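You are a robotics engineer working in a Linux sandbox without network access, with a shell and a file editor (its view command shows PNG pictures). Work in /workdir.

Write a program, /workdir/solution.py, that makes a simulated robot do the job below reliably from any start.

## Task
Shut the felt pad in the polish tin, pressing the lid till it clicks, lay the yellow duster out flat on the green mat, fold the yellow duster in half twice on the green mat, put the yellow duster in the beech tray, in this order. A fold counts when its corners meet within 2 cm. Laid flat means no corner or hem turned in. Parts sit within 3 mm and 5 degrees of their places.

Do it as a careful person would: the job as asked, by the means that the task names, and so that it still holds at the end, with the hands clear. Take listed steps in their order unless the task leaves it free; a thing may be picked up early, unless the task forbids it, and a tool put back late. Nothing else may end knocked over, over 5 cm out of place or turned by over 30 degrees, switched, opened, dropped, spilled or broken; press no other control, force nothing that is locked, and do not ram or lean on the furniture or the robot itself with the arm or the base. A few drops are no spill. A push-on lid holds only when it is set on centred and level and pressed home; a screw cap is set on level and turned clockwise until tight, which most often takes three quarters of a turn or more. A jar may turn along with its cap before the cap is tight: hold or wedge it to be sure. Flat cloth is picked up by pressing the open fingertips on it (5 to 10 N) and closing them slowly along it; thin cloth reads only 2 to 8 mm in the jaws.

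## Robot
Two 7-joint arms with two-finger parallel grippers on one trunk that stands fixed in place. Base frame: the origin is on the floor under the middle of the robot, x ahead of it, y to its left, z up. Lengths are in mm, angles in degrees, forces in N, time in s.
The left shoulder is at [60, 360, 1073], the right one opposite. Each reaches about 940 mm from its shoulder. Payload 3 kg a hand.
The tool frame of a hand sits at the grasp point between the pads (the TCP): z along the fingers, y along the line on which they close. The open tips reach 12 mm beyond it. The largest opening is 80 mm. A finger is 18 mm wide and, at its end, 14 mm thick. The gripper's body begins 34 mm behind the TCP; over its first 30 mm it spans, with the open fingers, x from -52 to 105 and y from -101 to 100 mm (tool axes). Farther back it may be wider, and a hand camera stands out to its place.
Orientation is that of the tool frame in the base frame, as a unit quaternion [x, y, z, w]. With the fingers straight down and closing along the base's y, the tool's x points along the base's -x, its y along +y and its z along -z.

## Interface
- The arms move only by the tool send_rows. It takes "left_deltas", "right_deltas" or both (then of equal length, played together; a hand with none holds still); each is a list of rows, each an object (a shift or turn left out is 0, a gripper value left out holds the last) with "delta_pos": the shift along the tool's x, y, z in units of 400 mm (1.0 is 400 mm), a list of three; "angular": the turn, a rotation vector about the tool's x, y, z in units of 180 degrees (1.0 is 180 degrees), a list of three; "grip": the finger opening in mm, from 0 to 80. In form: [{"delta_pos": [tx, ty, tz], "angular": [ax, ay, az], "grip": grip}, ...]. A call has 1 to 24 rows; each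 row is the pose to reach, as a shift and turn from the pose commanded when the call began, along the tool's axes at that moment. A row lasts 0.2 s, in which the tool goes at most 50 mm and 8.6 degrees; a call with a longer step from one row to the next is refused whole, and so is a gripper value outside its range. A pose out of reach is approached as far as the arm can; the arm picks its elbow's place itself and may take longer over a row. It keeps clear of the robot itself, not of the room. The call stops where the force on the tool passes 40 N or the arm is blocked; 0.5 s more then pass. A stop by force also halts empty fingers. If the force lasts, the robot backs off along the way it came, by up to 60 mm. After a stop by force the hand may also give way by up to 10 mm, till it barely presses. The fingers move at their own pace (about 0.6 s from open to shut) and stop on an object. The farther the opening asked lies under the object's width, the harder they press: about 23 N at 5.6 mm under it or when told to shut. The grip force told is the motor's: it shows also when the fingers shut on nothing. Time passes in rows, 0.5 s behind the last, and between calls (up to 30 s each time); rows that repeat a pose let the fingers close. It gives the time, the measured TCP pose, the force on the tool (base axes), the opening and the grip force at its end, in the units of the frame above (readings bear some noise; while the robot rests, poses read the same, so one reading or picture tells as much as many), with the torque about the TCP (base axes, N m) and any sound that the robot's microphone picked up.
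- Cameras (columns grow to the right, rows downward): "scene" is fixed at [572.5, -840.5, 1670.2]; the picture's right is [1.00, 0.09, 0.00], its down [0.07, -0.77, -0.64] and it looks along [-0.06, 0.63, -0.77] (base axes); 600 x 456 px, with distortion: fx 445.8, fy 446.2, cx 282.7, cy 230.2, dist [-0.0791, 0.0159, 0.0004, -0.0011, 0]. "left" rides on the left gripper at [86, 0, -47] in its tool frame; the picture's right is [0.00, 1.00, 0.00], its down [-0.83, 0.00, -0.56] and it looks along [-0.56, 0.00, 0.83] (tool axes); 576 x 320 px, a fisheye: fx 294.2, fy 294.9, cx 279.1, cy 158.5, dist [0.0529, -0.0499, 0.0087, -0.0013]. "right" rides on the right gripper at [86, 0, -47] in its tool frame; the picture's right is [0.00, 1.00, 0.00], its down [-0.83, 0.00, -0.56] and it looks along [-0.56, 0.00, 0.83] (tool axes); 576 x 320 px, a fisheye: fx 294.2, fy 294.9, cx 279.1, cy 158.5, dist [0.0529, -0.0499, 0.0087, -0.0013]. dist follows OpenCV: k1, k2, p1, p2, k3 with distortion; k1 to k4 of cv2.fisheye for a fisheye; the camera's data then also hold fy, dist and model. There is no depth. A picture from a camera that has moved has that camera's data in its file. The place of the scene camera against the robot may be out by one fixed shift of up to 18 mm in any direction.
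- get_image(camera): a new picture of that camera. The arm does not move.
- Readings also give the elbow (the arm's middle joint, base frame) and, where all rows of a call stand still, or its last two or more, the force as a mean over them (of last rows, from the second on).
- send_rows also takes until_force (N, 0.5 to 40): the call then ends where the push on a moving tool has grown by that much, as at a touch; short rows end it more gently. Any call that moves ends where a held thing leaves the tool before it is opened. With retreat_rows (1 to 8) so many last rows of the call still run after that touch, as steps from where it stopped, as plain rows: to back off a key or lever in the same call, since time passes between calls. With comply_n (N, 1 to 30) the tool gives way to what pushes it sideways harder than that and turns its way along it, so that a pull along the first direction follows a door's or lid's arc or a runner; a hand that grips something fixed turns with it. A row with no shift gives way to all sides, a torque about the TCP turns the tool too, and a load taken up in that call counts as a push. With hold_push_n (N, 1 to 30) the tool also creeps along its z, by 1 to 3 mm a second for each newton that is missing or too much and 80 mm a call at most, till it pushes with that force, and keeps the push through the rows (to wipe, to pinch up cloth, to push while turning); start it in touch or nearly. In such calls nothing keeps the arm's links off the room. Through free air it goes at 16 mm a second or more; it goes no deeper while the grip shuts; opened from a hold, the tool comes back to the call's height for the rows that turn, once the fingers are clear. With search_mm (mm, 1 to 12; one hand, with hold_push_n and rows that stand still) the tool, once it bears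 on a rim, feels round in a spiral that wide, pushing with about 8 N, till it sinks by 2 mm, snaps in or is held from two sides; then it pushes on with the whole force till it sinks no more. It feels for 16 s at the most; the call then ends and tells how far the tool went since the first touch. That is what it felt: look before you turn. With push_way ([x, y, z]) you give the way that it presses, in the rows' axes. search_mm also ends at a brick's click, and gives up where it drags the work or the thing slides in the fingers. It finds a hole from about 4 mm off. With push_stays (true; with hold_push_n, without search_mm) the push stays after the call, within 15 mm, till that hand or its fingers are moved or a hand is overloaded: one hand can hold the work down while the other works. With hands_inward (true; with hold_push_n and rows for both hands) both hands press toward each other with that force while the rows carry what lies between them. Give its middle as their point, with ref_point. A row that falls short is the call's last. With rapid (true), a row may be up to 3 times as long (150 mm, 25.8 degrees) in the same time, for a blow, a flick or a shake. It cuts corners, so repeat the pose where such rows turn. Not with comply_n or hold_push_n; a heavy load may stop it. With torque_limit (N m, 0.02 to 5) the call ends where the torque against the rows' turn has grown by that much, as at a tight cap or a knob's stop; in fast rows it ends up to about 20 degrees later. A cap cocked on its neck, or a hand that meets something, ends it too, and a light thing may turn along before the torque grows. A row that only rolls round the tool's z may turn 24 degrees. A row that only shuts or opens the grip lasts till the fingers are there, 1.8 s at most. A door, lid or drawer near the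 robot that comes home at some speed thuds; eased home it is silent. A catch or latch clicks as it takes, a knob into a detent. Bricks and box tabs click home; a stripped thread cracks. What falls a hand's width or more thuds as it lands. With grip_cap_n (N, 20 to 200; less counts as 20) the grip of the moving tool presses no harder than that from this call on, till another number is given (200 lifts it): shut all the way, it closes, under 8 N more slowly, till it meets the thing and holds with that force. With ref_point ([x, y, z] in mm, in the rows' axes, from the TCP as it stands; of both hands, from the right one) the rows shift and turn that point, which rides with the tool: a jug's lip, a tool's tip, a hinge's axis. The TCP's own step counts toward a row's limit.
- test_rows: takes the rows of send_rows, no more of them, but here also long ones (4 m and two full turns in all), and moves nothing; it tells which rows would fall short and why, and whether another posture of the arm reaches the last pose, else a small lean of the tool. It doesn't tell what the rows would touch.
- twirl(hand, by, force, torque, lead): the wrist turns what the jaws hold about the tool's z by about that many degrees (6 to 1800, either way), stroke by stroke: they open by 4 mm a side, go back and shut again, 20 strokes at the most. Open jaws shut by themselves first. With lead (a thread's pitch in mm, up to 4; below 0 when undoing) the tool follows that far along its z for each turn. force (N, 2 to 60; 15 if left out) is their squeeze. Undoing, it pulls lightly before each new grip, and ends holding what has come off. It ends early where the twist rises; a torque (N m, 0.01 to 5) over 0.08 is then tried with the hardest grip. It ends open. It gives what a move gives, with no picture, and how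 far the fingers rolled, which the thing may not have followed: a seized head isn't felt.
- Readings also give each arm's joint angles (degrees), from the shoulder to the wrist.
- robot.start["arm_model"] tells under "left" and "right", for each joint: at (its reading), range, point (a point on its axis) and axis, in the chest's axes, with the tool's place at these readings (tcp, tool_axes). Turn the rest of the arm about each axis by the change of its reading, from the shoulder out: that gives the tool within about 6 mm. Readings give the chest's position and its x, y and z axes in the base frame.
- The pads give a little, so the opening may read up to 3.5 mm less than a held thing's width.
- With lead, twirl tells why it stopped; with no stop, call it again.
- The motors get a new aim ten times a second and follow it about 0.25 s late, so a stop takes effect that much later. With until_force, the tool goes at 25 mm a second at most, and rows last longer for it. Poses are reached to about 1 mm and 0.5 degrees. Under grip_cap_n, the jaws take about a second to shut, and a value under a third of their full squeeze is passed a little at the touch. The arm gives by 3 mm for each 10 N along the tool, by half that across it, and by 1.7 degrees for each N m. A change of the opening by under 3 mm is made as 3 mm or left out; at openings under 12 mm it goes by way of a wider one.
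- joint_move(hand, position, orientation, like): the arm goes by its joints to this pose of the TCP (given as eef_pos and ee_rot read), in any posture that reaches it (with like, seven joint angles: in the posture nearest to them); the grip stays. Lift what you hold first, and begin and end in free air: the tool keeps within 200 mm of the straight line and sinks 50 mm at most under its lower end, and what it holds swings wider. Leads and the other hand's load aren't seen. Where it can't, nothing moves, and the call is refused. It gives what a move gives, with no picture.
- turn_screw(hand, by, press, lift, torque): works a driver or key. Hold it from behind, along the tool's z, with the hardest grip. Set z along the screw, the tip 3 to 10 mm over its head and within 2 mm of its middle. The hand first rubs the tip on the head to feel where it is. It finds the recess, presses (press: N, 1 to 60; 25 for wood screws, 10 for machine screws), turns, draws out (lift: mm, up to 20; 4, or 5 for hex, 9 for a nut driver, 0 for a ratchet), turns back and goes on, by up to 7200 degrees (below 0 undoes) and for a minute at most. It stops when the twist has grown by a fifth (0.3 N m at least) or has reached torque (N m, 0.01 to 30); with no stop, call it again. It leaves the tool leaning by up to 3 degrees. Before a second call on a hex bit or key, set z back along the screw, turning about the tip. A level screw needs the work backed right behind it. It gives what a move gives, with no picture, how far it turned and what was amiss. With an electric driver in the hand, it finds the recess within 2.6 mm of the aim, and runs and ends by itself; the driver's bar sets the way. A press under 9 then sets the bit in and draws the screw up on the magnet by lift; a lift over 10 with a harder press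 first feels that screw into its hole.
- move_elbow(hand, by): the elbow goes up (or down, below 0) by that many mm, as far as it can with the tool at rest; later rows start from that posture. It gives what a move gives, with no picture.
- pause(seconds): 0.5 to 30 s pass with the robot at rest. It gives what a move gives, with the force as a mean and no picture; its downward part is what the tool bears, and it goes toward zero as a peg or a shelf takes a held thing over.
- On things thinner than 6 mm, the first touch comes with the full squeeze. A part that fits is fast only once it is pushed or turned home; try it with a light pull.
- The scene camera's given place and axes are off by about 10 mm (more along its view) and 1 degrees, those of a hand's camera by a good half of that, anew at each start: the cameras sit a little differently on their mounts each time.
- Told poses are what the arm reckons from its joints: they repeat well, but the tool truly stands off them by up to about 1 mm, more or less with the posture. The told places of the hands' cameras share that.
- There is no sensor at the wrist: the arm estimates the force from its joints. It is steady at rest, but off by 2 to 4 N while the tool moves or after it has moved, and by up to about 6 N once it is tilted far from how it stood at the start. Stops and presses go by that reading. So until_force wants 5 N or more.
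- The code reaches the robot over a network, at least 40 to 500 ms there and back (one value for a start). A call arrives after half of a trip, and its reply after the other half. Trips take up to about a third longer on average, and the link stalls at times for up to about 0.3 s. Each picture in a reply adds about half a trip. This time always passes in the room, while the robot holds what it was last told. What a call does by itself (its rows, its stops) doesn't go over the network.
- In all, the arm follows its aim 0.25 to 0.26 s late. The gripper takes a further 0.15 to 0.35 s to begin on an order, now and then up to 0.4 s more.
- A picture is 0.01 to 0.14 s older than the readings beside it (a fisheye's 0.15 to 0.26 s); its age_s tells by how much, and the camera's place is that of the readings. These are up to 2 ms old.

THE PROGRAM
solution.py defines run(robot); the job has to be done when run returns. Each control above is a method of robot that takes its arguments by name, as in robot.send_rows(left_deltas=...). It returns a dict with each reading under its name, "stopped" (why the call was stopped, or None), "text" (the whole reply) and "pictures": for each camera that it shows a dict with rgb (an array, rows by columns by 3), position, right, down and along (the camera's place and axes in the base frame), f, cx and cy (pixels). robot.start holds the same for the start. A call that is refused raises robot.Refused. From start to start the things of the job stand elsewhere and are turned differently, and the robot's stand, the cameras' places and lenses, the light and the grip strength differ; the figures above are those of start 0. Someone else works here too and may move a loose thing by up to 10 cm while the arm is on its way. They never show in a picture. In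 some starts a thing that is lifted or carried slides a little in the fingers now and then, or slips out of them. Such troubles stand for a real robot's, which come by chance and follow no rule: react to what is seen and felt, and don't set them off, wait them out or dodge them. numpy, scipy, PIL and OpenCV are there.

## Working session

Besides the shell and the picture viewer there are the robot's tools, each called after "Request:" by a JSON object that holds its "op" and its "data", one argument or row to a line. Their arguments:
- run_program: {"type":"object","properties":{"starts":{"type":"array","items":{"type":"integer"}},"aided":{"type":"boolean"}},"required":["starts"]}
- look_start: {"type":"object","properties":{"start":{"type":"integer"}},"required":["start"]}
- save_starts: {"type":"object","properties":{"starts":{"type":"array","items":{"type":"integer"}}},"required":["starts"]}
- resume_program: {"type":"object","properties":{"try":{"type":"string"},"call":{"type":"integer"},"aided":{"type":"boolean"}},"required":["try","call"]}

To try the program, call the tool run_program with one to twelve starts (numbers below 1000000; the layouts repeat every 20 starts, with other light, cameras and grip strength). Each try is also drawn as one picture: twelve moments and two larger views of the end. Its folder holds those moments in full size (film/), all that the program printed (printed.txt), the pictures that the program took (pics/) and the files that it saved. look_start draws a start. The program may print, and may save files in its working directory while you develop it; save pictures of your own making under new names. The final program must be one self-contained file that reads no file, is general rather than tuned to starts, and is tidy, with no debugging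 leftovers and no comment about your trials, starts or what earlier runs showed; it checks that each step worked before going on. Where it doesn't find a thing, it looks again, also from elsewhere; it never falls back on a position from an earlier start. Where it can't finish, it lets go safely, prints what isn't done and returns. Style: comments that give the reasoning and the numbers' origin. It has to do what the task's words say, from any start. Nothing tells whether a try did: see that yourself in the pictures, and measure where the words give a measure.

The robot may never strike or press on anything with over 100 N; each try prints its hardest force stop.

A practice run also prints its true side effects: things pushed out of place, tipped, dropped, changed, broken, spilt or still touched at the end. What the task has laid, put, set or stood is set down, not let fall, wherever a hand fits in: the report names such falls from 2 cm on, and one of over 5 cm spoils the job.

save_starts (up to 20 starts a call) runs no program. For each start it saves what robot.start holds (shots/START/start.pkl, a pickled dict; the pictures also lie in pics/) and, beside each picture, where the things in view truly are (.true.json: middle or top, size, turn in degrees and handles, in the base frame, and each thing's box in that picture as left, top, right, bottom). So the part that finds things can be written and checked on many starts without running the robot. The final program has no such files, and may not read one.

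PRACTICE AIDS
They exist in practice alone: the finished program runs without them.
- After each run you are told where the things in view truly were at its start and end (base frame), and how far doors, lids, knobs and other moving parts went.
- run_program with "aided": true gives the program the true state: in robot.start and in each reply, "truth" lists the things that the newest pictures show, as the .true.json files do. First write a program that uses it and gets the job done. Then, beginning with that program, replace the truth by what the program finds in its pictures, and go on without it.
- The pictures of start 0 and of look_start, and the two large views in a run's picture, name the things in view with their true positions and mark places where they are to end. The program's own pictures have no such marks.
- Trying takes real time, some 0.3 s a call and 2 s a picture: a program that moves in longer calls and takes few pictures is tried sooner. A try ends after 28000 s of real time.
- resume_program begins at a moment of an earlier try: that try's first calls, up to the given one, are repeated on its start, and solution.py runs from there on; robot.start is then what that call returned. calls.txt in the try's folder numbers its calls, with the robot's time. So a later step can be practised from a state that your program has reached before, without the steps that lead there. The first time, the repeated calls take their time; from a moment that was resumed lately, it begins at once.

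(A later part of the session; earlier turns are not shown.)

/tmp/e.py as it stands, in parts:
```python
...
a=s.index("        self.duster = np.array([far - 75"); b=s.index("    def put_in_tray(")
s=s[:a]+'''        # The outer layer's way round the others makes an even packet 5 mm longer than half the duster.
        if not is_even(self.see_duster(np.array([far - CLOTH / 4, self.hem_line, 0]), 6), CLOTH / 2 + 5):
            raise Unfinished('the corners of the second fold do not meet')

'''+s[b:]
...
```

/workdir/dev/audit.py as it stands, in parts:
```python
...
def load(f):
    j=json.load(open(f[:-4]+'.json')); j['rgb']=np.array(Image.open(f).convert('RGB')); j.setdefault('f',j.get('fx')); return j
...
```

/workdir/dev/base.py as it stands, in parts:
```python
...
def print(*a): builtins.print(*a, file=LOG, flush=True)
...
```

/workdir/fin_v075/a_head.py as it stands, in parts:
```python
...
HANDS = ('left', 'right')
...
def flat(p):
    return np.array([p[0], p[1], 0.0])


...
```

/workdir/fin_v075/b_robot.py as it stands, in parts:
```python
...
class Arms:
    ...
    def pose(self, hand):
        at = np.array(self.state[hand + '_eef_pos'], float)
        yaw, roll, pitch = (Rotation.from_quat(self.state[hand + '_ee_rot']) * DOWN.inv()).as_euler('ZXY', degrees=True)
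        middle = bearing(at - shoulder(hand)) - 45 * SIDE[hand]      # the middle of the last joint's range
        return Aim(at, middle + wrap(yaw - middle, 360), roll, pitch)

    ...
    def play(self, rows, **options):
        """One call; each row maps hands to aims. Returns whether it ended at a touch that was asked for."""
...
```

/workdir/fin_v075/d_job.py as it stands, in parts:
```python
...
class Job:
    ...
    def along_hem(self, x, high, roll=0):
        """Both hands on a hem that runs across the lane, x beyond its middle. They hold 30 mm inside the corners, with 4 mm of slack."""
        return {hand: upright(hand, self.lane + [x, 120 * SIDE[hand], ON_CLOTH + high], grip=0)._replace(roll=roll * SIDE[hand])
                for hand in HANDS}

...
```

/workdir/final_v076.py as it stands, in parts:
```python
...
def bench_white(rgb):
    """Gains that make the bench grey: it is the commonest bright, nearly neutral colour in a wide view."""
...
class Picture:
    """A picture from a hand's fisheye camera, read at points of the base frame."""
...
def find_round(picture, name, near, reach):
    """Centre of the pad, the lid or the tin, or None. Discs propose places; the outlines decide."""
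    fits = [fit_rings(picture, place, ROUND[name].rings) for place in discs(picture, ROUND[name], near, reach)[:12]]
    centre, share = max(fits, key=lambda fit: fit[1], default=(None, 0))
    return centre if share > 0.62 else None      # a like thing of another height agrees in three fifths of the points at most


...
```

View /workdir/viz/audit.png

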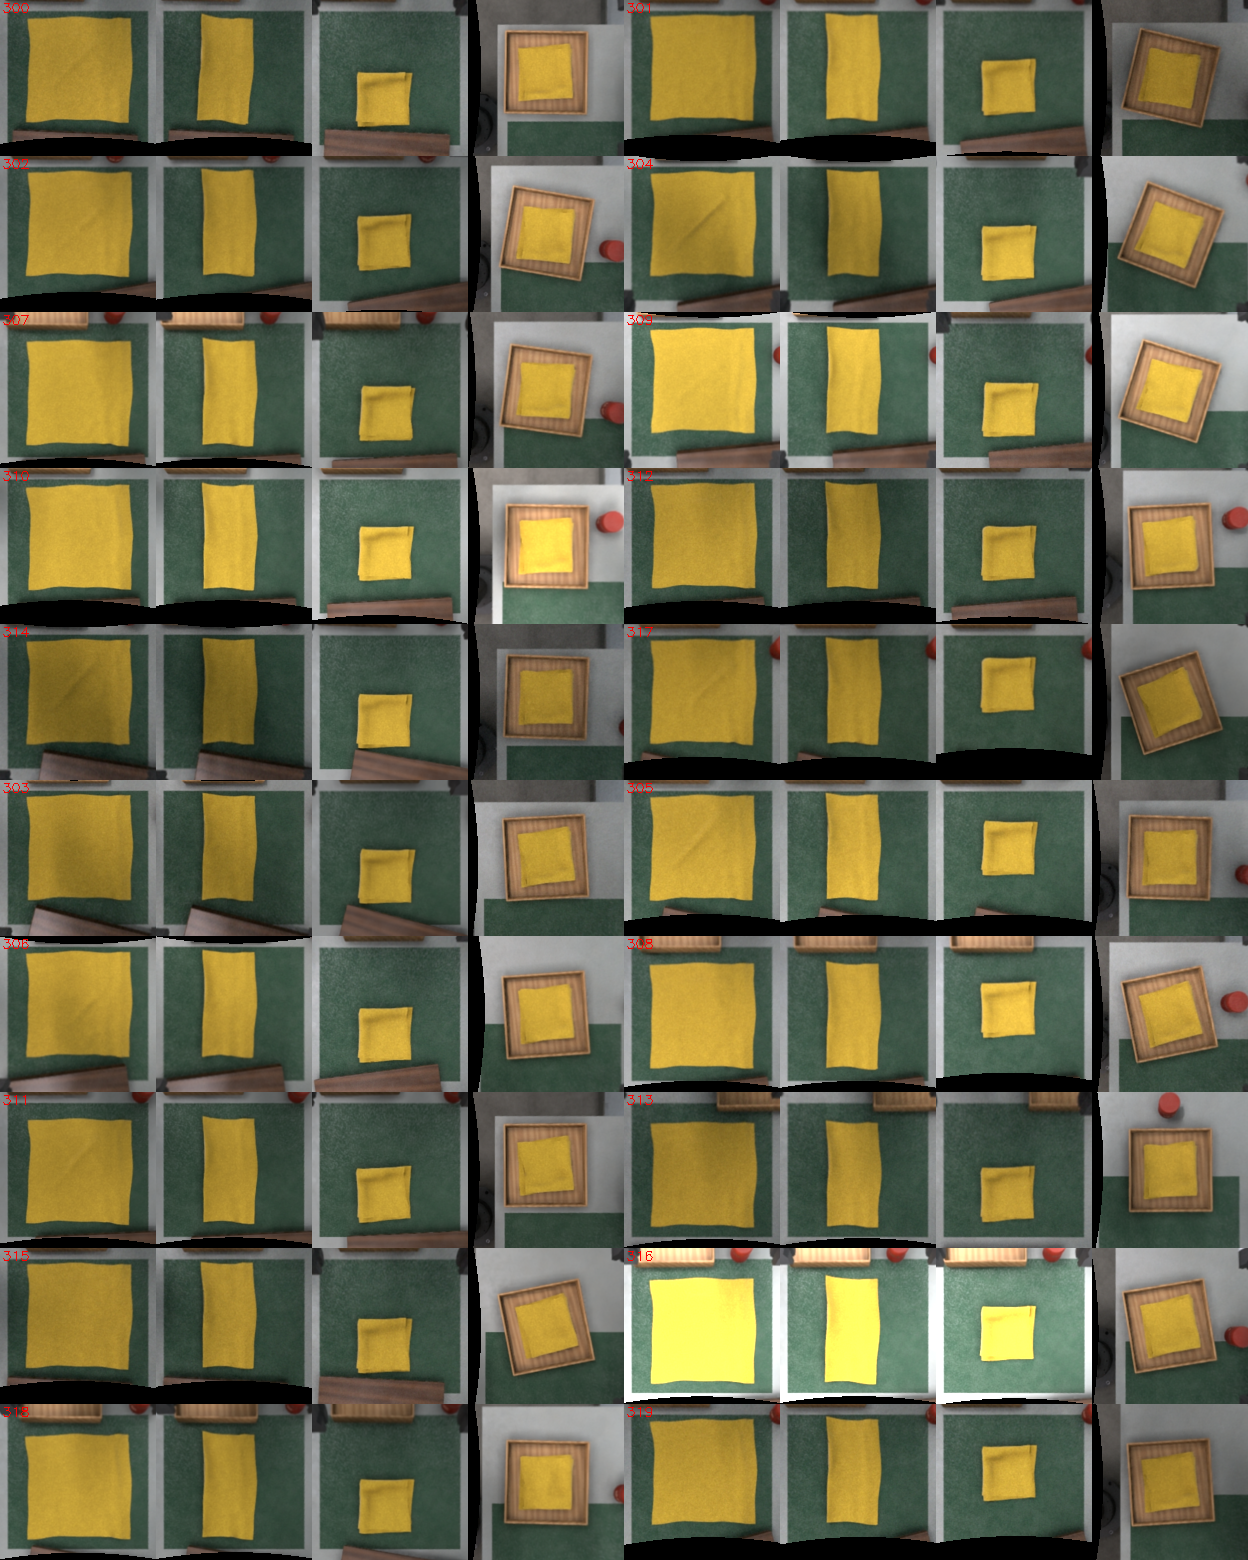

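```bash
cd /workdir; for r in 080_start315 076_start317; do echo $r; sed -n 70,125p runs/$r/calls.txt | cut -c1-170 | grep -n -i "get_image\|stop\|until" ; done; head -3 runs/080_start315/calls.txt | cut -c1-300
```

```text
080_start315
5:74 117.6 s get_image
9:78 122.9 s get_image
19:88 137.4 s get_image
22:91 140.8 s get_image
31:100 155.6 s get_image
42:111 171.8 s get_image
45:114 175.6 s get_image
49:118 182.0 s get_image
52:121 185.1 s get_image
076_start317
3:72 111.4 s get_image
7:76 118.0 s get_image
17:86 132.8 s get_image
20:89 136.3 s get_image
29:98 150.4 s get_image
41:110 168.8 s get_image
44:113 173.1 s get_image
48:117 182.0 s get_image
51:120 185.2 s get_image
1 3.1 s send_rows
2 4.5 s pause
3 4.8 s get_image
```

```bash
cd /workdir; python - <<'E'
from PIL import Image
import numpy as np,json
exec(open('final_v076.py').read())
rows=[]
for d,ns in (('080_start315',(78,88)),('076_start317',(76,86))):
    rows.append(np.hstack([np.array(Image.open(f'runs/{d}/pics/{n:03d}_right.png').convert('RGB')) for n in ns]))
    w=bench_white(np.array(Image.open(f'runs/{d}/pics/006_right.png').convert('RGB')))
    for n in ns:
        j=json.load(open(f'runs/{d}/pics/{n:03d}_right.json')); j['rgb']=np.array(Image.open(f'runs/{d}/pics/{n:03d}_right.png').convert('RGB'))
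        print(d,n,j['position'],find_round(Picture(j,w,np.zeros(6)),'lid',np.array([700,-330,0.]),200))
Image.fromarray(np.vstack(rows)).save('viz/a.png')
E
```

```text
Traceback (most recent call last):
  File "<stdin>", line 6, in <module>
FileNotFoundError: [Errno 2] No such file or directory: 'runs/080_start315/pics/078_right.png'
```

View /workdir/viz/a.png

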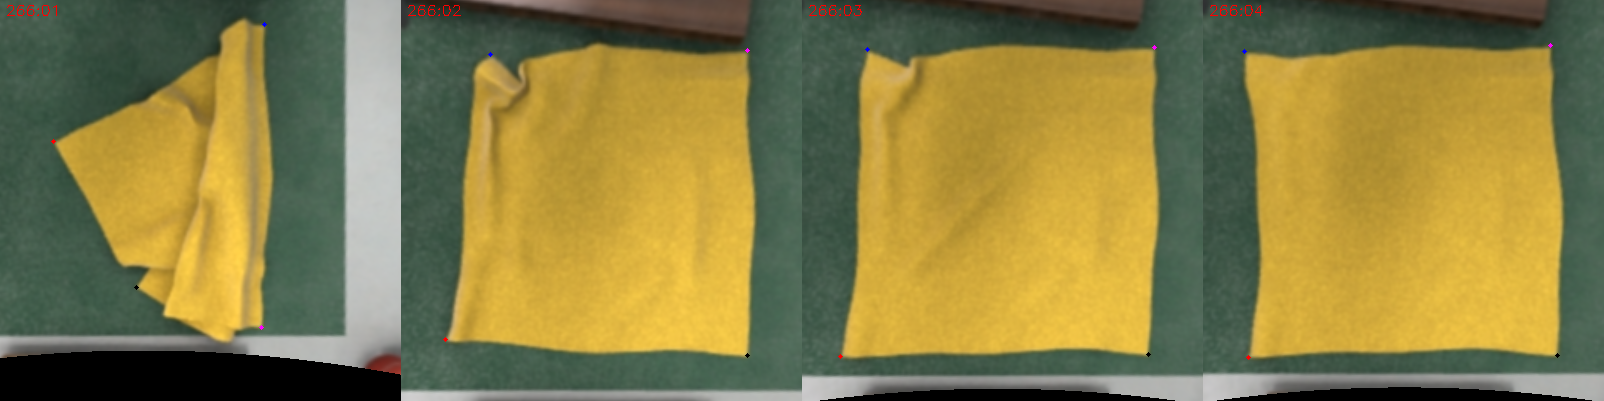

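```bash
cd /workdir; python - <<'E'
from PIL import Image
import numpy as np,json,glob
exec(open('final_v076.py').read())
rows=[]
for d,ns in (('080_start315',(78,88)),('076_start317',(76,86))):
    calls=[int(l.split()[0]) for l in open(f'runs/{d}/calls.txt') if 'get_image' in l]
    fs=[f for f in sorted(glob.glob(f'runs/{d}/pics/*.png')) if '/000_' not in f]
    F=dict(zip(calls,fs))
    rows.append(np.hstack([np.array(Image.open(F[n]).convert('RGB')) for n in ns]))
    w=bench_white(np.array(Image.open(fs[1]).convert('RGB')))
    for n in ns:
        j=json.load(open(F[n][:-4]+'.json')); j['rgb']=np.array(Image.open(F[n]).convert('RGB'))
        print(d,n,F[n],j['position'],find_round(Picture(j,w,np.zeros(6)),'lid',np.array([700,-330,0.]),200))
Image.fromarray(np.vstack(rows)).save('viz/a.png')
E
```

```text
080_start315 78 runs/080_start315/pics/098_right.png [702.0, -318.9, 865.3] None
080_start315 88 runs/080_start315/pics/110_right.png [702.1, -318.3, 864.6] None
076_start317 76 runs/076_start317/pics/095_right.png [693.1, -373.0, 891.3] [ 681.30565669 -357.24708912    0.        ]
076_start317 86 runs/076_start317/pics/107_right.png [692.8, -373.1, 891.6] [ 685.7362859  -281.32705445    0.        ]
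```

View /workdir/viz/a.png

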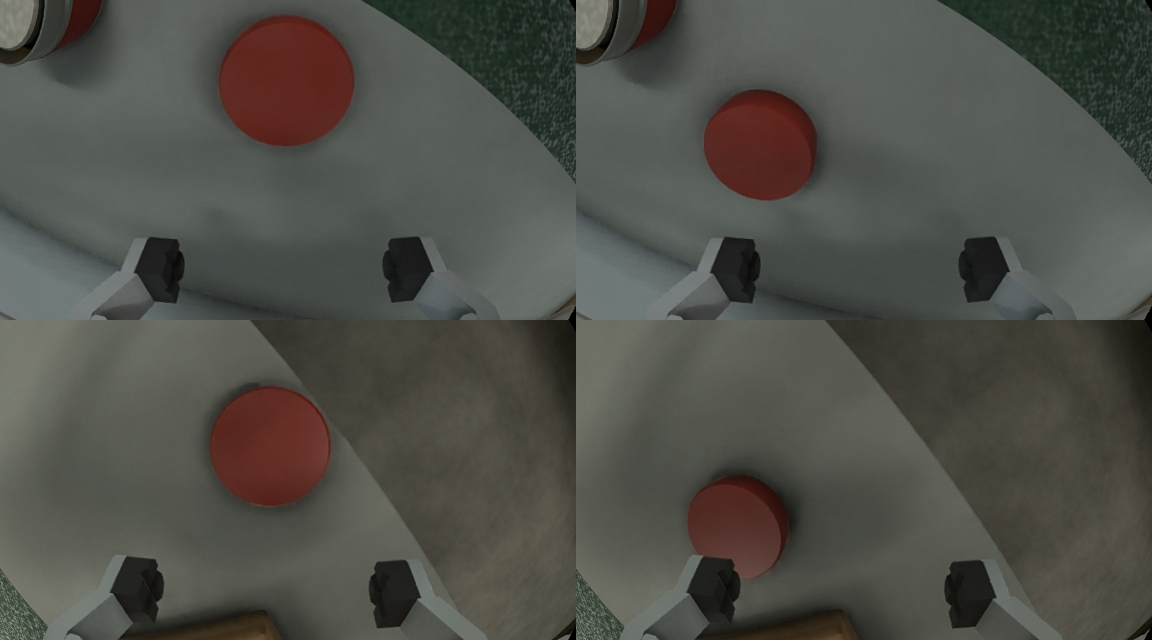

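Request:
{"op": "run_program", "data": {
  "starts": [320,321,322,323,324,325,326,327,328,329,330,331],
  "aided": false
}}

```text
start 320: the program ran to its end; ended at 486 s after 318 calls; force stops 0; side effects: none; picture: runs/081_start320/film.png
truly, at the start (base frame, mm): polish tin middle [829.0, -361.0, 760.0], turned -110.0 degrees; felt pad middle [713.0, -320.0, 749.0], turned -162.0 degrees; red tin lid middle [707.0, -504.0, 748.0], turned 170.0 degrees; yellow duster middle [519.0, 266.0, 761.0], its own corners [[399.0, 205.0, 761.0], [348.0, 266.0, 761.0], [641.0, 329.0, 749.0], [691.0, 262.0, 761.0]], 37% lying open; green mat top [538.0, -50.0, 740.0], turned -90.0 degrees; beech tray top [441.0, -396.0, 746.0], turned -89.0 degrees; polished walnut board middle [527.0, 191.0, 750.0], turned -87.0 degrees; beech tray middle [441.0, -396.0, 753.0], turned -89.0 degrees; raised ash panel middle [563.0, 435.0, 808.0], turned -90.0 degrees; oak end rail middle [418.0, 410.0, 750.0], turned -91.0 degrees
truly, at the end (base frame, mm): polish tin middle [832.0, -361.0, 760.0], turned -110.0 degrees; red tin lid middle [832.0, -361.0, 778.0], turned 173.0 degrees; yellow duster middle [441.0, -397.0, 751.0], its own corners [[366.0, -467.0, 752.0], [363.0, -466.0, 750.0], [362.0, -468.0, 749.0], [365.0, -465.0, 747.0]], 27% lying open; green mat top [538.0, -50.0, 740.0], turned -90.0 degrees; beech tray top [442.0, -397.0, 746.0], turned -89.0 degrees; polished walnut board middle [528.0, 194.0, 750.0], turned -87.0 degrees; raised ash panel middle [563.0, 435.0, 808.0], turned -90.0 degrees; oak end rail middle [418.0, 410.0, 750.0], turned -91.0 degrees; raised ash panel middle [633.0, 435.0, 808.0], turned -90.0 degrees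; beech tray middle [442.0, -397.0, 753.0], turned -89.0 degrees; oak double grooved rail middle [418.0, 480.0, 750.0], turned -88.0 degrees
Done.

start 321: the program ran to its end; ended at 644 s after 335 calls; force stops 0; side effects: none; picture: runs/081_start321/film.png
truly, at the start (base frame, mm): polish tin middle [684.0, -245.0, 760.0], turned 18.0 degrees; felt pad middle [670.0, -433.0, 749.0], turned -178.0 degrees; red tin lid middle [686.0, -353.0, 748.0], turned 117.0 degrees; yellow duster middle [523.0, 222.0, 765.0], its own corners [[390.0, 195.0, 761.0], [358.0, 269.0, 761.0], [658.0, 252.0, 774.0], [687.0, 171.0, 761.0]], 37% lying open; green mat top [488.0, 0.0, 740.0], turned -90.0 degrees; beech tray top [422.0, -323.0, 746.0], turned -76.0 degrees; beech tray middle [422.0, -323.0, 753.0], turned -76.0 degrees; polished walnut board middle [523.0, 222.0, 750.0], turned -103.0 degrees; raised ash panel middle [583.0, 485.0, 808.0], turned -90.0 degrees; raised ash panel middle [513.0, 485.0, 808.0], turned -90.0 degrees
truly, at the end (base frame, mm): polish tin middle [686.0, -244.0, 760.0], turned 17.0 degrees; red tin lid middle [686.0, -244.0, 778.0], turned 118.0 degrees; yellow duster middle [423.0, -321.0, 751.0], its own corners [[367.0, -408.0, 752.0], [364.0, -408.0, 751.0], [362.0, -409.0, 749.0], [363.0, -404.0, 747.0]], 27% lying open; green mat top [488.0, 0.0, 740.0], turned -90.0 degrees; beech tray top [423.0, -322.0, 746.0], turned -77.0 degrees; polished walnut board middle [522.0, 248.0, 750.0], turned -97.0 degrees; raised ash panel middle [513.0, 485.0, 808.0], turned -90.0 degrees; beech tray middle [423.0, -322.0, 753.0], turned -77.0 degrees; raised ash panel middle [583.0, 485.0, 808.0], turned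 -90.0 degrees; oak end rail middle [368.0, 460.0, 750.0], turned -91.0 degrees; oak double grooved rail middle [368.0, 530.0, 750.0], turned -88.0 degrees
Done.

start 322: the program ran to its end; ended at 508 s after 323 calls; force stops 0; side effects: none; picture: runs/081_start322/film.png
truly, at the start (base frame, mm): polish tin middle [648.0, -237.0, 760.0], turned -177.0 degrees; felt pad middle [789.0, -361.0, 749.0], turned 129.0 degrees; red tin lid middle [789.0, -214.0, 748.0], turned 75.0 degrees; yellow duster middle [517.0, 312.0, 758.0], its own corners [[400.0, 253.0, 743.0], [348.0, 319.0, 741.0], [640.0, 371.0, 746.0], [684.0, 299.0, 744.0]], 36% lying open; green mat top [538.0, 0.0, 740.0], turned -90.0 degrees; beech tray top [462.0, -288.0, 746.0], turned -80.0 degrees; polished walnut board middle [607.0, 222.0, 750.0], turned -108.0 degrees; raised ash panel middle [563.0, 485.0, 808.0], turned -90.0 degrees; raised ash panel middle [633.0, 485.0, 808.0], turned -90.0 degrees
truly, at the end (base frame, mm): polish tin middle [650.0, -236.0, 760.0], turned -177.0 degrees; red tin lid middle [650.0, -236.0, 778.0], turned 80.0 degrees; yellow duster middle [461.0, -290.0, 751.0], its own corners [[398.0, -373.0, 752.0], [394.0, -370.0, 750.0], [393.0, -373.0, 748.0], [399.0, -369.0, 747.0]], 27% lying open; green mat top [538.0, 0.0, 740.0], turned -90.0 degrees; beech tray top [460.0, -288.0, 746.0], turned -80.0 degrees; polished walnut board middle [608.0, 255.0, 750.0], turned -100.0 degrees; raised ash panel middle [563.0, 485.0, 808.0], turned -90.0 degrees; oak end rail middle [418.0, 460.0, 750.0], turned -91.0 degrees; raised ash panel middle [633.0, 485.0, 808.0], turned -90.0 degrees; beech tray middle [460.0, -288.0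, 753.0], turned -80.0 degrees; oak double grooved rail middle [418.0, 530.0, 750.0], turned -88.0 degrees
Done.

start 323: the program ran to its end; ended at 538 s after 333 calls; force stops 0; side effects: none; picture: runs/081_start323/film.png
truly, at the start (base frame, mm): polish tin middle [797.0, -227.0, 760.0], turned -96.0 degrees; felt pad middle [684.0, -434.0, 749.0], turned 109.0 degrees; red tin lid middle [732.0, -544.0, 748.0], turned -136.0 degrees; yellow duster middle [570.0, 139.0, 765.0], its own corners [[476.0, 42.0, 761.0], [407.0, 86.0, 761.0], [666.0, 239.0, 774.0], [735.0, 188.0, 761.0]], 38% lying open; green mat top [538.0, -100.0, 740.0], turned -90.0 degrees; beech tray top [509.0, -421.0, 746.0], turned -93.0 degrees; beech tray middle [509.0, -421.0, 753.0], turned -93.0 degrees; polished walnut board middle [570.0, 139.0, 750.0], turned -69.0 degrees; raised ash panel middle [633.0, 385.0, 808.0], turned -90.0 degrees; raised ash panel middle [563.0, 385.0, 808.0], turned -90.0 degrees
truly, at the end (base frame, mm): polish tin middle [801.0, -227.0, 760.0], turned -97.0 degrees; red tin lid middle [801.0, -227.0, 778.0], turned -142.0 degrees; yellow duster middle [511.0, -426.0, 751.0], its own corners [[432.0, -490.0, 751.0], [428.0, -488.0, 750.0], [427.0, -493.0, 749.0], [431.0, -490.0, 747.0]], 27% lying open; green mat top [538.0, -100.0, 740.0], turned -90.0 degrees; beech tray top [509.0, -422.0, 746.0], turned -93.0 degrees; polished walnut board middle [569.0, 165.0, 750.0], turned -76.0 degrees; raised ash panel middle [563.0, 385.0, 808.0], turned -90.0 degrees; oak end rail middle [418.0, 360.0, 750.0], turned -91.0 degrees; beech tray middle [509.0, -422.0, 753.0], turned -93.0 degrees; raised ash panel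 middle [633.0, 385.0, 808.0], turned -90.0 degrees; oak double grooved rail middle [418.0, 430.0, 750.0], turned -88.0 degrees
Done.

start 324: the program ran to its end; ended at 553 s after 334 calls; force stops 0; side effects: none; picture: runs/081_start324/film.png
truly, at the start (base frame, mm): polish tin middle [816.0, -485.0, 760.0], turned -64.0 degrees; felt pad middle [892.0, -272.0, 749.0], turned 143.0 degrees; red tin lid middle [689.0, -585.0, 748.0], turned 69.0 degrees; yellow duster middle [569.0, 218.0, 755.0], its own corners [[449.0, 163.0, 741.0], [399.0, 227.0, 741.0], [692.0, 274.0, 743.0], [737.0, 204.0, 753.0]], 38% lying open; green mat top [588.0, -100.0, 740.0], turned -90.0 degrees; beech tray top [566.0, -324.0, 746.0], turned -69.0 degrees; polished walnut board middle [705.0, 117.0, 750.0], turned -109.0 degrees; oak end rail middle [468.0, 360.0, 750.0], turned -91.0 degrees; raised ash panel middle [613.0, 385.0, 808.0], turned -90.0 degrees
truly, at the end (base frame, mm): polish tin middle [816.0, -478.0, 760.0], turned -65.0 degrees; red tin lid middle [816.0, -478.0, 778.0], turned 58.0 degrees; yellow duster middle [570.0, -325.0, 751.0], its own corners [[526.0, -415.0, 752.0], [522.0, -415.0, 750.0], [524.0, -423.0, 748.0], [524.0, -417.0, 747.0]], 28% lying open; green mat top [588.0, -100.0, 740.0], turned -90.0 degrees; beech tray top [567.0, -325.0, 746.0], turned -68.0 degrees; raised ash panel middle [613.0, 385.0, 808.0], turned -90.0 degrees; oak end rail middle [468.0, 360.0, 750.0], turned -91.0 degrees; polished walnut board middle [708.0, 153.0, 750.0], turned -101.0 degrees; raised ash panel middle [683.0, 385.0, 808.0], turned -90.0 degrees; oak double grooved rail middle [468.0, 430.0, 750.0], turned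 -88.0 degrees; beech tray middle [567.0, -325.0, 753.0], turned -68.0 degrees; oak end rail middle [468.0, 500.0, 750.0], turned -85.0 degrees
Done.

start 325: the program ran to its end; ended at 251 s after 179 calls; force stops 1, the hardest at 40 N; side effects: none; picture: runs/081_start325/film.png
truly, at the start (base frame, mm): polish tin middle [670.0, -219.0, 760.0], turned 33.0 degrees; felt pad middle [609.0, -334.0, 749.0], turned -135.0 degrees; red tin lid middle [762.0, -253.0, 748.0], turned 176.0 degrees; yellow duster middle [522.0, 335.0, 763.0], its own corners [[396.0, 284.0, 761.0], [358.0, 348.0, 741.0], [648.0, 390.0, 774.0], [693.0, 316.0, 761.0]], 37% lying open; green mat top [538.0, 50.0, 740.0], turned -90.0 degrees; beech tray top [443.0, -268.0, 746.0], turned -88.0 degrees; beech tray middle [443.0, -268.0, 753.0], turned -88.0 degrees; polished walnut board middle [587.0, 302.0, 750.0], turned -75.0 degrees; raised ash panel middle [633.0, 535.0, 808.0], turned -90.0 degrees; raised ash panel middle [563.0, 535.0, 808.0], turned -90.0 degrees; oak end rail middle [418.0, 510.0, 750.0], turned -91.0 degrees
truly, at the end (base frame, mm): polish tin middle [671.0, -218.0, 760.0], turned 33.0 degrees; red tin lid middle [671.0, -218.0, 778.0], turned 180.0 degrees; yellow duster middle [553.0, 11.0, 741.0], its own corners [[403.0, 156.0, 741.0], [688.0, 170.0, 741.0], [701.0, -135.0, 741.0], [404.0, -142.0, 741.0]], 96% lying open; green mat top [538.0, 50.0, 740.0], turned -90.0 degrees; beech tray top [442.0, -267.0, 746.0], turned -89.0 degrees; polished walnut board middle [587.0, 314.0, 750.0], turned -78.0 degrees; raised ash panel middle [563.0, 535.0, 808.0], turned -90.0 degrees; beech tray middle [442.0, -267.0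, 753.0], turned -89.0 degrees; oak end rail middle [418.0, 510.0, 750.0], turned -91.0 degrees; raised ash panel middle [633.0, 535.0, 808.0], turned -90.0 degrees; oak double grooved rail middle [418.0, 580.0, 750.0], turned -88.0 degrees
Stopped: a move was stopped (stopped in row 5 (left hand): the force on the tool passed its limit at 40 N (the readings are from after the stop); the commanded pose is now the measured one). Not done: lay the duster flat, fold it once, fold it again, put it in the tray, put back what was moved aside.

start 326: the program ran to its end; ended at 548 s after 331 calls; force stops 0; side effects: none; picture: runs/081_start326/film.png
truly, at the start (base frame, mm): polish tin middle [787.0, -346.0, 760.0], turned 105.0 degrees; felt pad middle [702.0, -525.0, 749.0], turned -6.0 degrees; red tin lid middle [544.0, -532.0, 748.0], turned 169.0 degrees; yellow duster middle [516.0, 184.0, 765.0], its own corners [[393.0, 129.0, 761.0], [346.0, 195.0, 761.0], [642.0, 242.0, 773.0], [688.0, 169.0, 761.0]], 37% lying open; green mat top [538.0, -100.0, 740.0], turned -90.0 degrees; beech tray top [520.0, -326.0, 746.0], turned -94.0 degrees; polished walnut board middle [509.0, 154.0, 750.0], turned -97.0 degrees; oak end rail middle [418.0, 360.0, 750.0], turned -91.0 degrees
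truly, at the end (base frame, mm): polish tin middle [789.0, -342.0, 760.0], turned 108.0 degrees; red tin lid middle [789.0, -342.0, 778.0], turned 175.0 degrees; yellow duster middle [520.0, -330.0, 751.0], its own corners [[441.0, -394.0, 752.0], [438.0, -393.0, 750.0], [438.0, -395.0, 749.0], [440.0, -393.0, 747.0]], 27% lying open; green mat top [538.0, -100.0, 740.0], turned -90.0 degrees; beech tray top [520.0, -327.0, 746.0], turned -94.0 degrees; polished walnut board middle [509.0, 154.0, 750.0], turned -97.0 degrees; raised ash panel middle [563.0, 385.0, 808.0], turned -90.0 degrees; oak end rail middle [418.0, 360.0, 750.0], turned -91.0 degrees; raised ash panel middle [633.0, 385.0, 808.0], turned -90.0 degrees; oak double grooved rail middle [418.0, 430.0, 750.0], turned -88.0 degrees; beech tray middle [520.0, -327.0, 753.0], turned -94.0 degrees; oak end rail middle [418.0, 500.0, 750.0], turned -85.0 degrees
Done.

start 327: the program ran to its end; ended at 554 s after 321 calls; force stops 0; side effects: none; picture: runs/081_start327/film.png
truly, at the start (base frame, mm): polish tin middle [642.0, -272.0, 760.0], turned -67.0 degrees; felt pad middle [783.0, -170.0, 749.0], turned 77.0 degrees; red tin lid middle [829.0, -428.0, 748.0], turned -153.0 degrees; yellow duster middle [524.0, 241.0, 765.0], its own corners [[401.0, 184.0, 761.0], [354.0, 247.0, 759.0], [649.0, 301.0, 774.0], [696.0, 228.0, 761.0]], 37% lying open; green mat top [538.0, -50.0, 740.0], turned -90.0 degrees; beech tray top [449.0, -333.0, 746.0], turned -82.0 degrees; polished walnut board middle [555.0, 231.0, 750.0], turned -93.0 degrees; raised ash panel middle [563.0, 435.0, 808.0], turned -90.0 degrees; beech tray middle [449.0, -333.0, 753.0], turned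 -82.0 degrees; raised ash panel middle [633.0, 435.0, 808.0], turned -90.0 degrees; oak end rail middle [418.0, 410.0, 750.0], turned -91.0 degrees; oak double grooved rail middle [418.0, 480.0, 750.0], turned -88.0 degrees
truly, at the end (base frame, mm): polish tin middle [644.0, -272.0, 760.0], turned -67.0 degrees; red tin lid middle [644.0, -272.0, 778.0], turned -150.0 degrees; yellow duster middle [448.0, -337.0, 751.0], its own corners [[381.0, -415.0, 752.0], [376.0, -412.0, 750.0], [375.0, -415.0, 749.0], [378.0, -408.0, 747.0]], 27% lying open; green mat top [538.0, -50.0, 740.0], turned -90.0 degrees; beech tray top [450.0, -335.0, 746.0], turned -82.0 degrees; polished walnut board middle [555.0, 231.0, 750.0], turned -93.0 degrees; raised ash panel middle [563.0, 435.0, 808.0], turned -90.0 degrees; oak end rail middle [418.0, 410.0, 750.0], turned -91.0 degrees; raised ash panel middle [633.0, 435.0, 808.0], turned -90.0 degrees; beech tray middle [450.0, -335.0, 753.0], turned -82.0 degrees; oak double grooved rail middle [418.0, 480.0, 750.0], turned -88.0 degrees
Done.

start 328: the program ran to its end; ended at 490 s after 318 calls; force stops 0; side effects: none; picture: runs/081_start328/film.png
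truly, at the start (base frame, mm): polish tin middle [658.0, -255.0, 760.0], turned 92.0 degrees; felt pad middle [835.0, -171.0, 749.0], turned -136.0 degrees; red tin lid middle [684.0, -372.0, 748.0], turned 119.0 degrees; yellow duster middle [527.0, 341.0, 765.0], its own corners [[409.0, 275.0, 761.0], [357.0, 336.0, 760.0], [647.0, 410.0, 774.0], [700.0, 341.0, 761.0]], 37% lying open; green mat top [538.0, 50.0, 740.0], turned -90.0 degrees; beech tray top [474.0, -224.0, 746.0], turned -101.0 degrees; polished walnut board middle [559.0, 340.0, 750.0], turned -97.0 degrees; beech tray middle [474.0, -224.0, 753.0], turned -101.0 degrees; raised ash panel middle [563.0, 535.0, 808.0], turned -90.0 degrees; oak end rail middle [418.0, 510.0, 750.0], turned -91.0 degrees; raised ash panel middle [633.0, 535.0, 808.0], turned -90.0 degrees
truly, at the end (base frame, mm): polish tin middle [656.0, -258.0, 760.0], turned 90.0 degrees; red tin lid middle [656.0, -258.0, 778.0], turned 116.0 degrees; yellow duster middle [474.0, -228.0, 751.0], its own corners [[388.0, -286.0, 752.0], [383.0, -281.0, 751.0], [384.0, -282.0, 749.0], [389.0, -279.0, 747.0]], 27% lying open; green mat top [538.0, 50.0, 740.0], turned -90.0 degrees; beech tray top [475.0, -225.0, 746.0], turned -101.0 degrees; polished walnut board middle [559.0, 340.0, 750.0], turned -97.0 degrees; raised ash panel middle [563.0, 535.0, 808.0], turned -90.0 degrees; oak end rail middle [418.0, 510.0, 750.0], turned -91.0 degrees; raised ash panel middle [633.0, 535.0, 808.0], turned -90.0 degrees; beech tray middle [475.0, -225.0, 753.0], turned -101.0 degrees; oak double grooved rail middle [418.0, 580.0, 750.0], turned -88.0 degrees
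Done.

start 329: the program ran to its end; ended at 584 s after 342 calls; force stops 0; side effects: none; picture: runs/081_start329/film.png
truly, at the start (base frame, mm): polish tin middle [825.0, -203.0, 760.0], turned 124.0 degrees; felt pad middle [878.0, -327.0, 749.0], turned 42.0 degrees; red tin lid middle [808.0, -504.0, 748.0], turned -78.0 degrees; yellow duster middle [567.0, 180.0, 759.0], its own corners [[451.0, 122.0, 741.0], [397.0, 184.0, 741.0], [690.0, 242.0, 772.0], [739.0, 171.0, 761.0]], 37% lying open; green mat top [588.0, -100.0, 740.0], turned -90.0 degrees; beech tray top [521.0, -360.0, 746.0], turned -72.0 degrees; polished walnut board middle [701.0, 149.0, 750.0], turned -95.0 degrees; raised ash panel middle [613.0, 385.0, 808.0], turned -90.0 degrees; raised ash panel middle [683.0, 385.0, 808.0], turned -90.0 degrees; oak end rail middle [468.0, 360.0, 750.0], turned -91.0 degrees; oak double grooved rail middle [468.0, 430.0, 750.0], turned -88.0 degrees; oak end rail middle [468.0, 500.0, 750.0], turned -85.0 degrees
truly, at the end (base frame, mm): polish tin middle [826.0, -202.0, 760.0], turned 124.0 degrees; red tin lid middle [826.0, -202.0, 778.0], turned -75.0 degrees; yellow duster middle [521.0, -362.0, 751.0], its own corners [[473.0, -452.0, 751.0], [469.0, -451.0, 750.0], [469.0, -456.0, 749.0], [471.0, -452.0, 747.0]], 27% lying open; green mat top [588.0, -100.0, 740.0], turned -90.0 degrees; beech tray top [521.0, -360.0, 746.0], turned -72.0 degrees; polished walnut board middle [701.0, 149.0, 750.0], turned -95.0 degrees; oak end rail middle [468.0, 360.0, 750.0], turned -91.0 degrees; raised ash panel middle [613.0, 385.0, 808.0], turned -90.0 degrees; beech tray middle [521.0, -360.0, 753.0], turned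 -72.0 degrees; raised ash panel middle [683.0, 385.0, 808.0], turned -90.0 degrees; oak double grooved rail middle [468.0, 430.0, 750.0], turned -88.0 degrees
Done.

start 330: the program ran to its end; ended at 566 s after 332 calls; force stops 0; side effects: none; picture: runs/081_start330/film.png
truly, at the start (base frame, mm): polish tin middle [582.0, -373.0, 760.0], turned -51.0 degrees; felt pad middle [704.0, -296.0, 749.0], turned -123.0 degrees; red tin lid middle [756.0, -383.0, 748.0], turned 90.0 degrees; yellow duster middle [467.0, 292.0, 764.0], its own corners [[344.0, 233.0, 761.0], [296.0, 299.0, 759.0], [591.0, 354.0, 770.0], [639.0, 282.0, 761.0]], 37% lying open; green mat top [488.0, 0.0, 740.0], turned -90.0 degrees; beech tray top [407.0, -306.0, 746.0], turned -89.0 degrees; beech tray middle [407.0, -306.0, 753.0], turned -89.0 degrees; polished walnut board middle [490.0, 244.0, 750.0], turned -93.0 degrees; raised ash panel middle [583.0, 485.0, 808.0], turned -90.0 degrees; raised ash panel middle [513.0, 485.0, 808.0], turned -90.0 degrees
truly, at the end (base frame, mm): polish tin middle [584.0, -373.0, 760.0], turned -51.0 degrees; red tin lid middle [584.0, -373.0, 778.0], turned 90.0 degrees; yellow duster middle [408.0, -309.0, 751.0], its own corners [[337.0, -385.0, 752.0], [333.0, -380.0, 750.0], [333.0, -381.0, 749.0], [333.0, -378.0, 747.0]], 27% lying open; green mat top [488.0, 0.0, 740.0], turned -90.0 degrees; beech tray top [406.0, -307.0, 746.0], turned -89.0 degrees; polished walnut board middle [490.0, 244.0, 750.0], turned -93.0 degrees; raised ash panel middle [513.0, 485.0, 808.0], turned -90.0 degrees; beech tray middle [406.0, -307.0, 753.0], turned -89.0 degrees; raised ash panel middle [583.0, 485.0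, 808.0], turned -90.0 degrees; oak end rail middle [368.0, 460.0, 750.0], turned -91.0 degrees; oak double grooved rail middle [368.0, 530.0, 750.0], turned -88.0 degrees
Done.

start 331: the program ran to its end; ended at 527 s after 307 calls; force stops 0; side effects: none; picture: runs/081_start331/film.png
truly, at the start (base frame, mm): polish tin middle [725.0, -276.0, 760.0], turned 112.0 degrees; felt pad middle [642.0, -276.0, 749.0], turned 106.0 degrees; red tin lid middle [712.0, -372.0, 748.0], turned -146.0 degrees; yellow duster middle [521.0, 235.0, 763.0], its own corners [[398.0, 184.0, 753.0], [355.0, 250.0, 741.0], [648.0, 290.0, 773.0], [692.0, 215.0, 761.0]], 37% lying open; green mat top [538.0, -50.0, 740.0], turned -90.0 degrees; beech tray top [448.0, -391.0, 746.0], turned -90.0 degrees; polished walnut board middle [597.0, 223.0, 750.0], turned -93.0 degrees; beech tray middle [448.0, -391.0, 753.0], turned -90.0 degrees; raised ash panel middle [563.0, 435.0, 808.0], turned -90.0 degrees; raised ash panel middle [633.0, 435.0, 808.0], turned -90.0 degrees; oak end rail middle [418.0, 410.0, 750.0], turned -91.0 degrees
truly, at the end (base frame, mm): polish tin middle [781.0, -261.0, 760.0], turned 111.0 degrees; red tin lid middle [781.0, -261.0, 778.0], turned -150.0 degrees; yellow duster middle [452.0, -392.0, 751.0], its own corners [[377.0, -462.0, 753.0], [374.0, -460.0, 752.0], [373.0, -463.0, 749.0], [374.0, -460.0, 747.0]], 27% lying open; green mat top [538.0, -50.0, 740.0], turned -90.0 degrees; beech tray top [449.0, -390.0, 746.0], turned -90.0 degrees; polished walnut board middle [597.0, 223.0, 750.0], turned -93.0 degrees; raised ash panel middle [563.0, 435.0, 808.0], turned -90.0 degrees; oak end rail middle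 [418.0, 410.0, 750.0], turned -91.0 degrees; raised ash panel middle [633.0, 435.0, 808.0], turned -90.0 degrees; beech tray middle [449.0, -390.0, 753.0], turned -90.0 degrees; oak double grooved rail middle [418.0, 480.0, 750.0], turned -88.0 degrees; oak end rail middle [418.0, 550.0, 750.0], turned -85.0 degrees
Done.
```

```bash
cd /workdir; sed -n 125,180p runs/081_start325/calls.txt | tr '\n' ';'; ls runs/081_start325/pics/*.png | tail -8; ls runs/081_start325/film
```

```text
125 159.4 s send_rows;126 160.9 s send_rows;127 163.6 s send_rows;128 165.1 s send_rows;129 166.9 s send_rows;130 169.4 s send_rows;131 170.5 s send_rows;132 173.0 s send_rows;133 174.0 s send_rows;134 175.9 s send_rows;135 177.1 s pause;136 177.2 s get_image;137 179.4 s send_rows;138 180.6 s pause;139 180.8 s get_image;140 184.2 s send_rows;141 185.7 s send_rows;142 187.2 s send_rows;143 190.4 s send_rows;144 191.3 s send_rows;145 192.6 s send_rows;146 195.3 s send_rows;147 198.0 s send_rows;148 199.0 s send_rows;149 199.9 s send_rows;150 201.0 s send_rows;151 204.5 s send_rows;152 205.6 s pause;153 205.8 s get_image;154 209.0 s send_rows;155 209.8 s send_rows;156 212.1 s send_rows;157 218.3 s send_rows;158 219.4 s send_rows;159 222.9 s send_rows;160 224.7 s send_rows;161 225.6 s send_rows;162 227.0 s send_rows;163 228.5 s send_rows;164 229.9 s send_rows;165 233.2 s send_rows;166 234.3 s pause;167 234.5 s get_image;168 235.5 s send_rows;169 237.3 s send_rows;170 240.0 s send_rows;171 241.9 s send_rows;172 243.4 s send_rows;173 244.4 s send_rows;174 245.7 s send_rows;175 246.8 s send_rows;176 247.9 s send_rows;177 250.0 s send_rows;178 251.1 s pause;179 251.3 s get_image;runs/081_start325/pics/141_right.png
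runs/081_start325/pics/144_left.png
runs/081_start325/pics/147_left.png
runs/081_start325/pics/161_left.png
runs/081_start325/pics/165_left.png
runs/081_start325/pics/181_left.png
runs/081_start325/pics/197_right.png
runs/081_start325/pics/211_right.png
00_0s.png
01_19s.png
02_41s.png
03_62s.png
04_77s.png
05_94s.png
06_113s.png
07_135s.png
08_159s.png
09_190s.png
10_225s.png
11_251s.png
```

View /workdir/runs/081_start325/film.png

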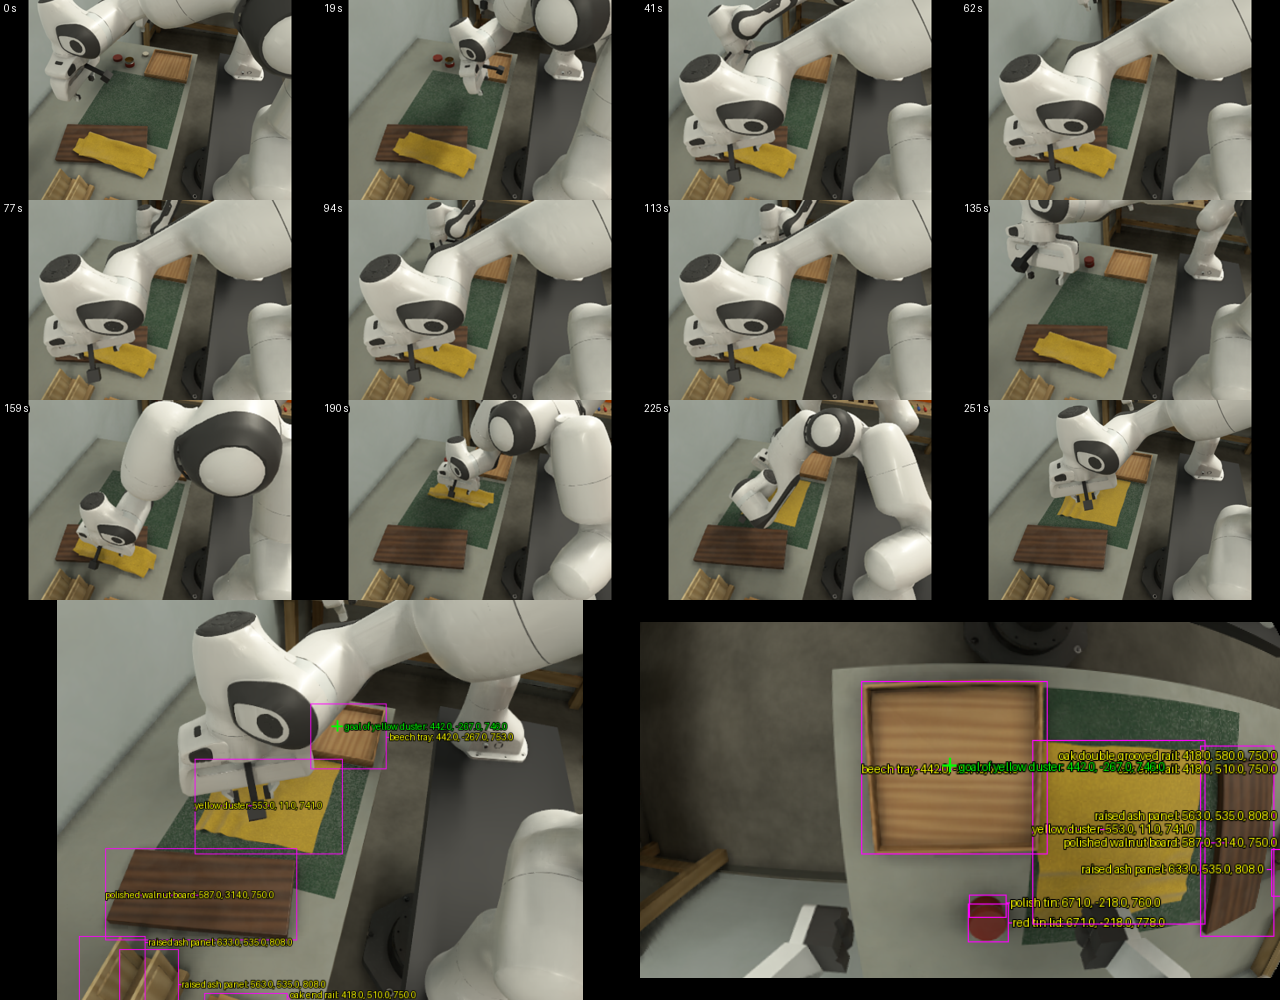

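```bash
cd /workdir; cat fin/a_head.py fin/b_robot.py fin/c_vision.py fin/d_job.py > solution.py; cat >> solution.py <<'E'

def run(robot):
    np.set_printoptions(precision=1, suppress=True, linewidth=170)
    job = Job(robot); arms = job.arms
    job.lane = flat(arms.pose('left').at + arms.pose('right').at) / 2 - 114 * X
    print('lane', job.lane)
    def show():
        s = arms.state
        print(*[f"{h[0]} {np.array(s[h+'_eef_pos'])} r{arms.pose(h).roll:.0f} F{np.int_(s[h+'_contact_force'])} M{np.array(s[h+'_moment'])} o{s[h+'_opening']}" for h in HANDS], s['stopped'])
    show()
    for row in arms.rows([job.along_hem(111, 10, 32), job.along_hem(109, 8)], 8, 5):
        try: arms.play([row])
        except Stopped: pass
        show()
        if 28 < arms.pose('left').roll and arms.pose('left').at[2] < 768: robot.get_image(camera='scene'); robot.get_image(camera='left')
E
```

```text
(no output)
```

Request:
{"op": "resume_program", "data": {
  "try": "081_start325",
  "call": 159,
  "aided": true
}}

```text
start 325: the program ran to its end; ended at 236 s after 13 calls; force stops 0; side effects: pk cloth is still touched; picture: runs/082_start325/film.png
truly, at the start (base frame, mm): polish tin middle [670.0, -219.0, 760.0], turned 33.0 degrees; felt pad middle [609.0, -334.0, 749.0], turned -135.0 degrees; red tin lid middle [762.0, -253.0, 748.0], turned 176.0 degrees; yellow duster middle [522.0, 335.0, 763.0], its own corners [[396.0, 284.0, 761.0], [358.0, 348.0, 741.0], [648.0, 390.0, 774.0], [693.0, 316.0, 761.0]], 37% lying open; green mat top [538.0, 50.0, 740.0], turned -90.0 degrees; beech tray top [443.0, -268.0, 746.0], turned -88.0 degrees; beech tray middle [443.0, -268.0, 753.0], turned -88.0 degrees; polished walnut board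 middle [587.0, 302.0, 750.0], turned -75.0 degrees; raised ash panel middle [633.0, 535.0, 808.0], turned -90.0 degrees; raised ash panel middle [563.0, 535.0, 808.0], turned -90.0 degrees; oak end rail middle [418.0, 510.0, 750.0], turned -91.0 degrees
truly, at the end (base frame, mm): polish tin middle [671.0, -218.0, 760.0], turned 33.0 degrees; red tin lid middle [671.0, -218.0, 778.0], turned 180.0 degrees; yellow duster middle [551.0, 10.0, 743.0], its own corners [[409.0, 158.0, 741.0], [662.0, 164.0, 741.0], [672.0, -143.0, 756.0], [406.0, -141.0, 741.0]], 87% lying open; green mat top [538.0, 50.0, 740.0], turned -90.0 degrees; polished walnut board middle [587.0, 314.0, 750.0], turned -78.0 degrees; beech tray middle [442.0, -289.0, 753.0], turned -90.0 degrees; raised ash panel middle [633.0, 535.0, 808.0], turned -90.0 degrees; raised ash panel middle [563.0, 535.0, 808.0], turned -90.0 degrees; oak end rail middle [418.0, 510.0, 750.0], turned -91.0 degrees
lane [537.8  21.3   0. ]
l [651.9 141.3 791.3] r32 F[ 1  0 -1] M[ 0.   0.1 -0.1] o2.5 r [651.8 -98.8 791.3] r-32 F[ 0 -1  0] M[ 0.1 -0.1  0.3] o2.0 None
l [650.8 141.3 783.9] r32 F[ 1  0 -1] M[-0.1  0.1 -0.1] o2.5 r [651.8 -99.2 784.8] r-32 F[ 1 -1  0] M[0.3 0.1 0.3] o2.0 None
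l [651.2 142.1 778.2] r32 F[1 0 0] M[-0.1  0.1 -0.3] o2.5 r [649.8 -98.6 777.4] r-32 F[ 2 -1  1] M[0.3 0.3 0.2] o2.0 None
l [649.6 140.3 771.6] r32 F[ 1  0 -1] M[-0.1  0.  -0.2] o2.5 r [649.9 -99.2 772.6] r-32 F[1 0 1] M[0.1 0.2 0.1] o2.0 None
l [647.9 140.8 764.8] r32 F[0 0 0] M[-0.1  0.1  0. ] o2.5 r [648.9 -99.2 764.2] r-32 F[1 0 0] M[0.1 0.3 0.2] o2.0 None
l [648.5 141.3 764.4] r27 F[2 0 0] M[-0.1  0.2 -0. ] o2.5 r [648.5 -99.1 765. ] r-27 F[0 0 0] M[0.4 0.1 0.1] o2.0 None
l [649.3 141.9 764.8] r23 F[1 0 0] M[-0.1  0.1 -0.2] o2.5 r [648.  -98.2 764.3] r-23 F[ 1 -1  0] M[0.1 0.2 0.3] o2.0 None
l [647.4 141.2 764.2] r18 F[0 0 0] M[-0.2  0.1 -0.1] o2.5 r [648.4 -99.4 764.1] r-18 F[0 0 0] M[0.3 0.  0.1] o2.0 None
l [647.6 141.2 763.2] r14 F[1 0 0] M[-0.2  0.3 -0.1] o2.5 r [647.7 -98.1 764.2] r-13 F[ 1 -1  1] M[0.2 0.1 0.1] o2.0 None
l [647.3 141.1 763.7] r9 F[0 0 0] M[ 0.1  0.  -0.1] o2.5 r [647.3 -98.9 763.3] r-9 F[0 0 1] M[0.  0.1 0. ] o2.0 None
l [647.4 142.1 763.4] r5 F[ 2 -1  0] M[ 0.   0.3 -0. ] o2.5 r [647.  -98.4 762.9] r-5 F[ 0 -2  1] M[0.4 0.1 0.1] o2.0 None
l [646.7 141.3 762.8] r-0 F[ 1 -1 -1] M[ 0.1  0.2 -0.1] o2.5 r [646.5 -99.2 764.1] r0 F[ 0 -2  0] M[ 0.3  0.  -0. ] o2.0 None
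```

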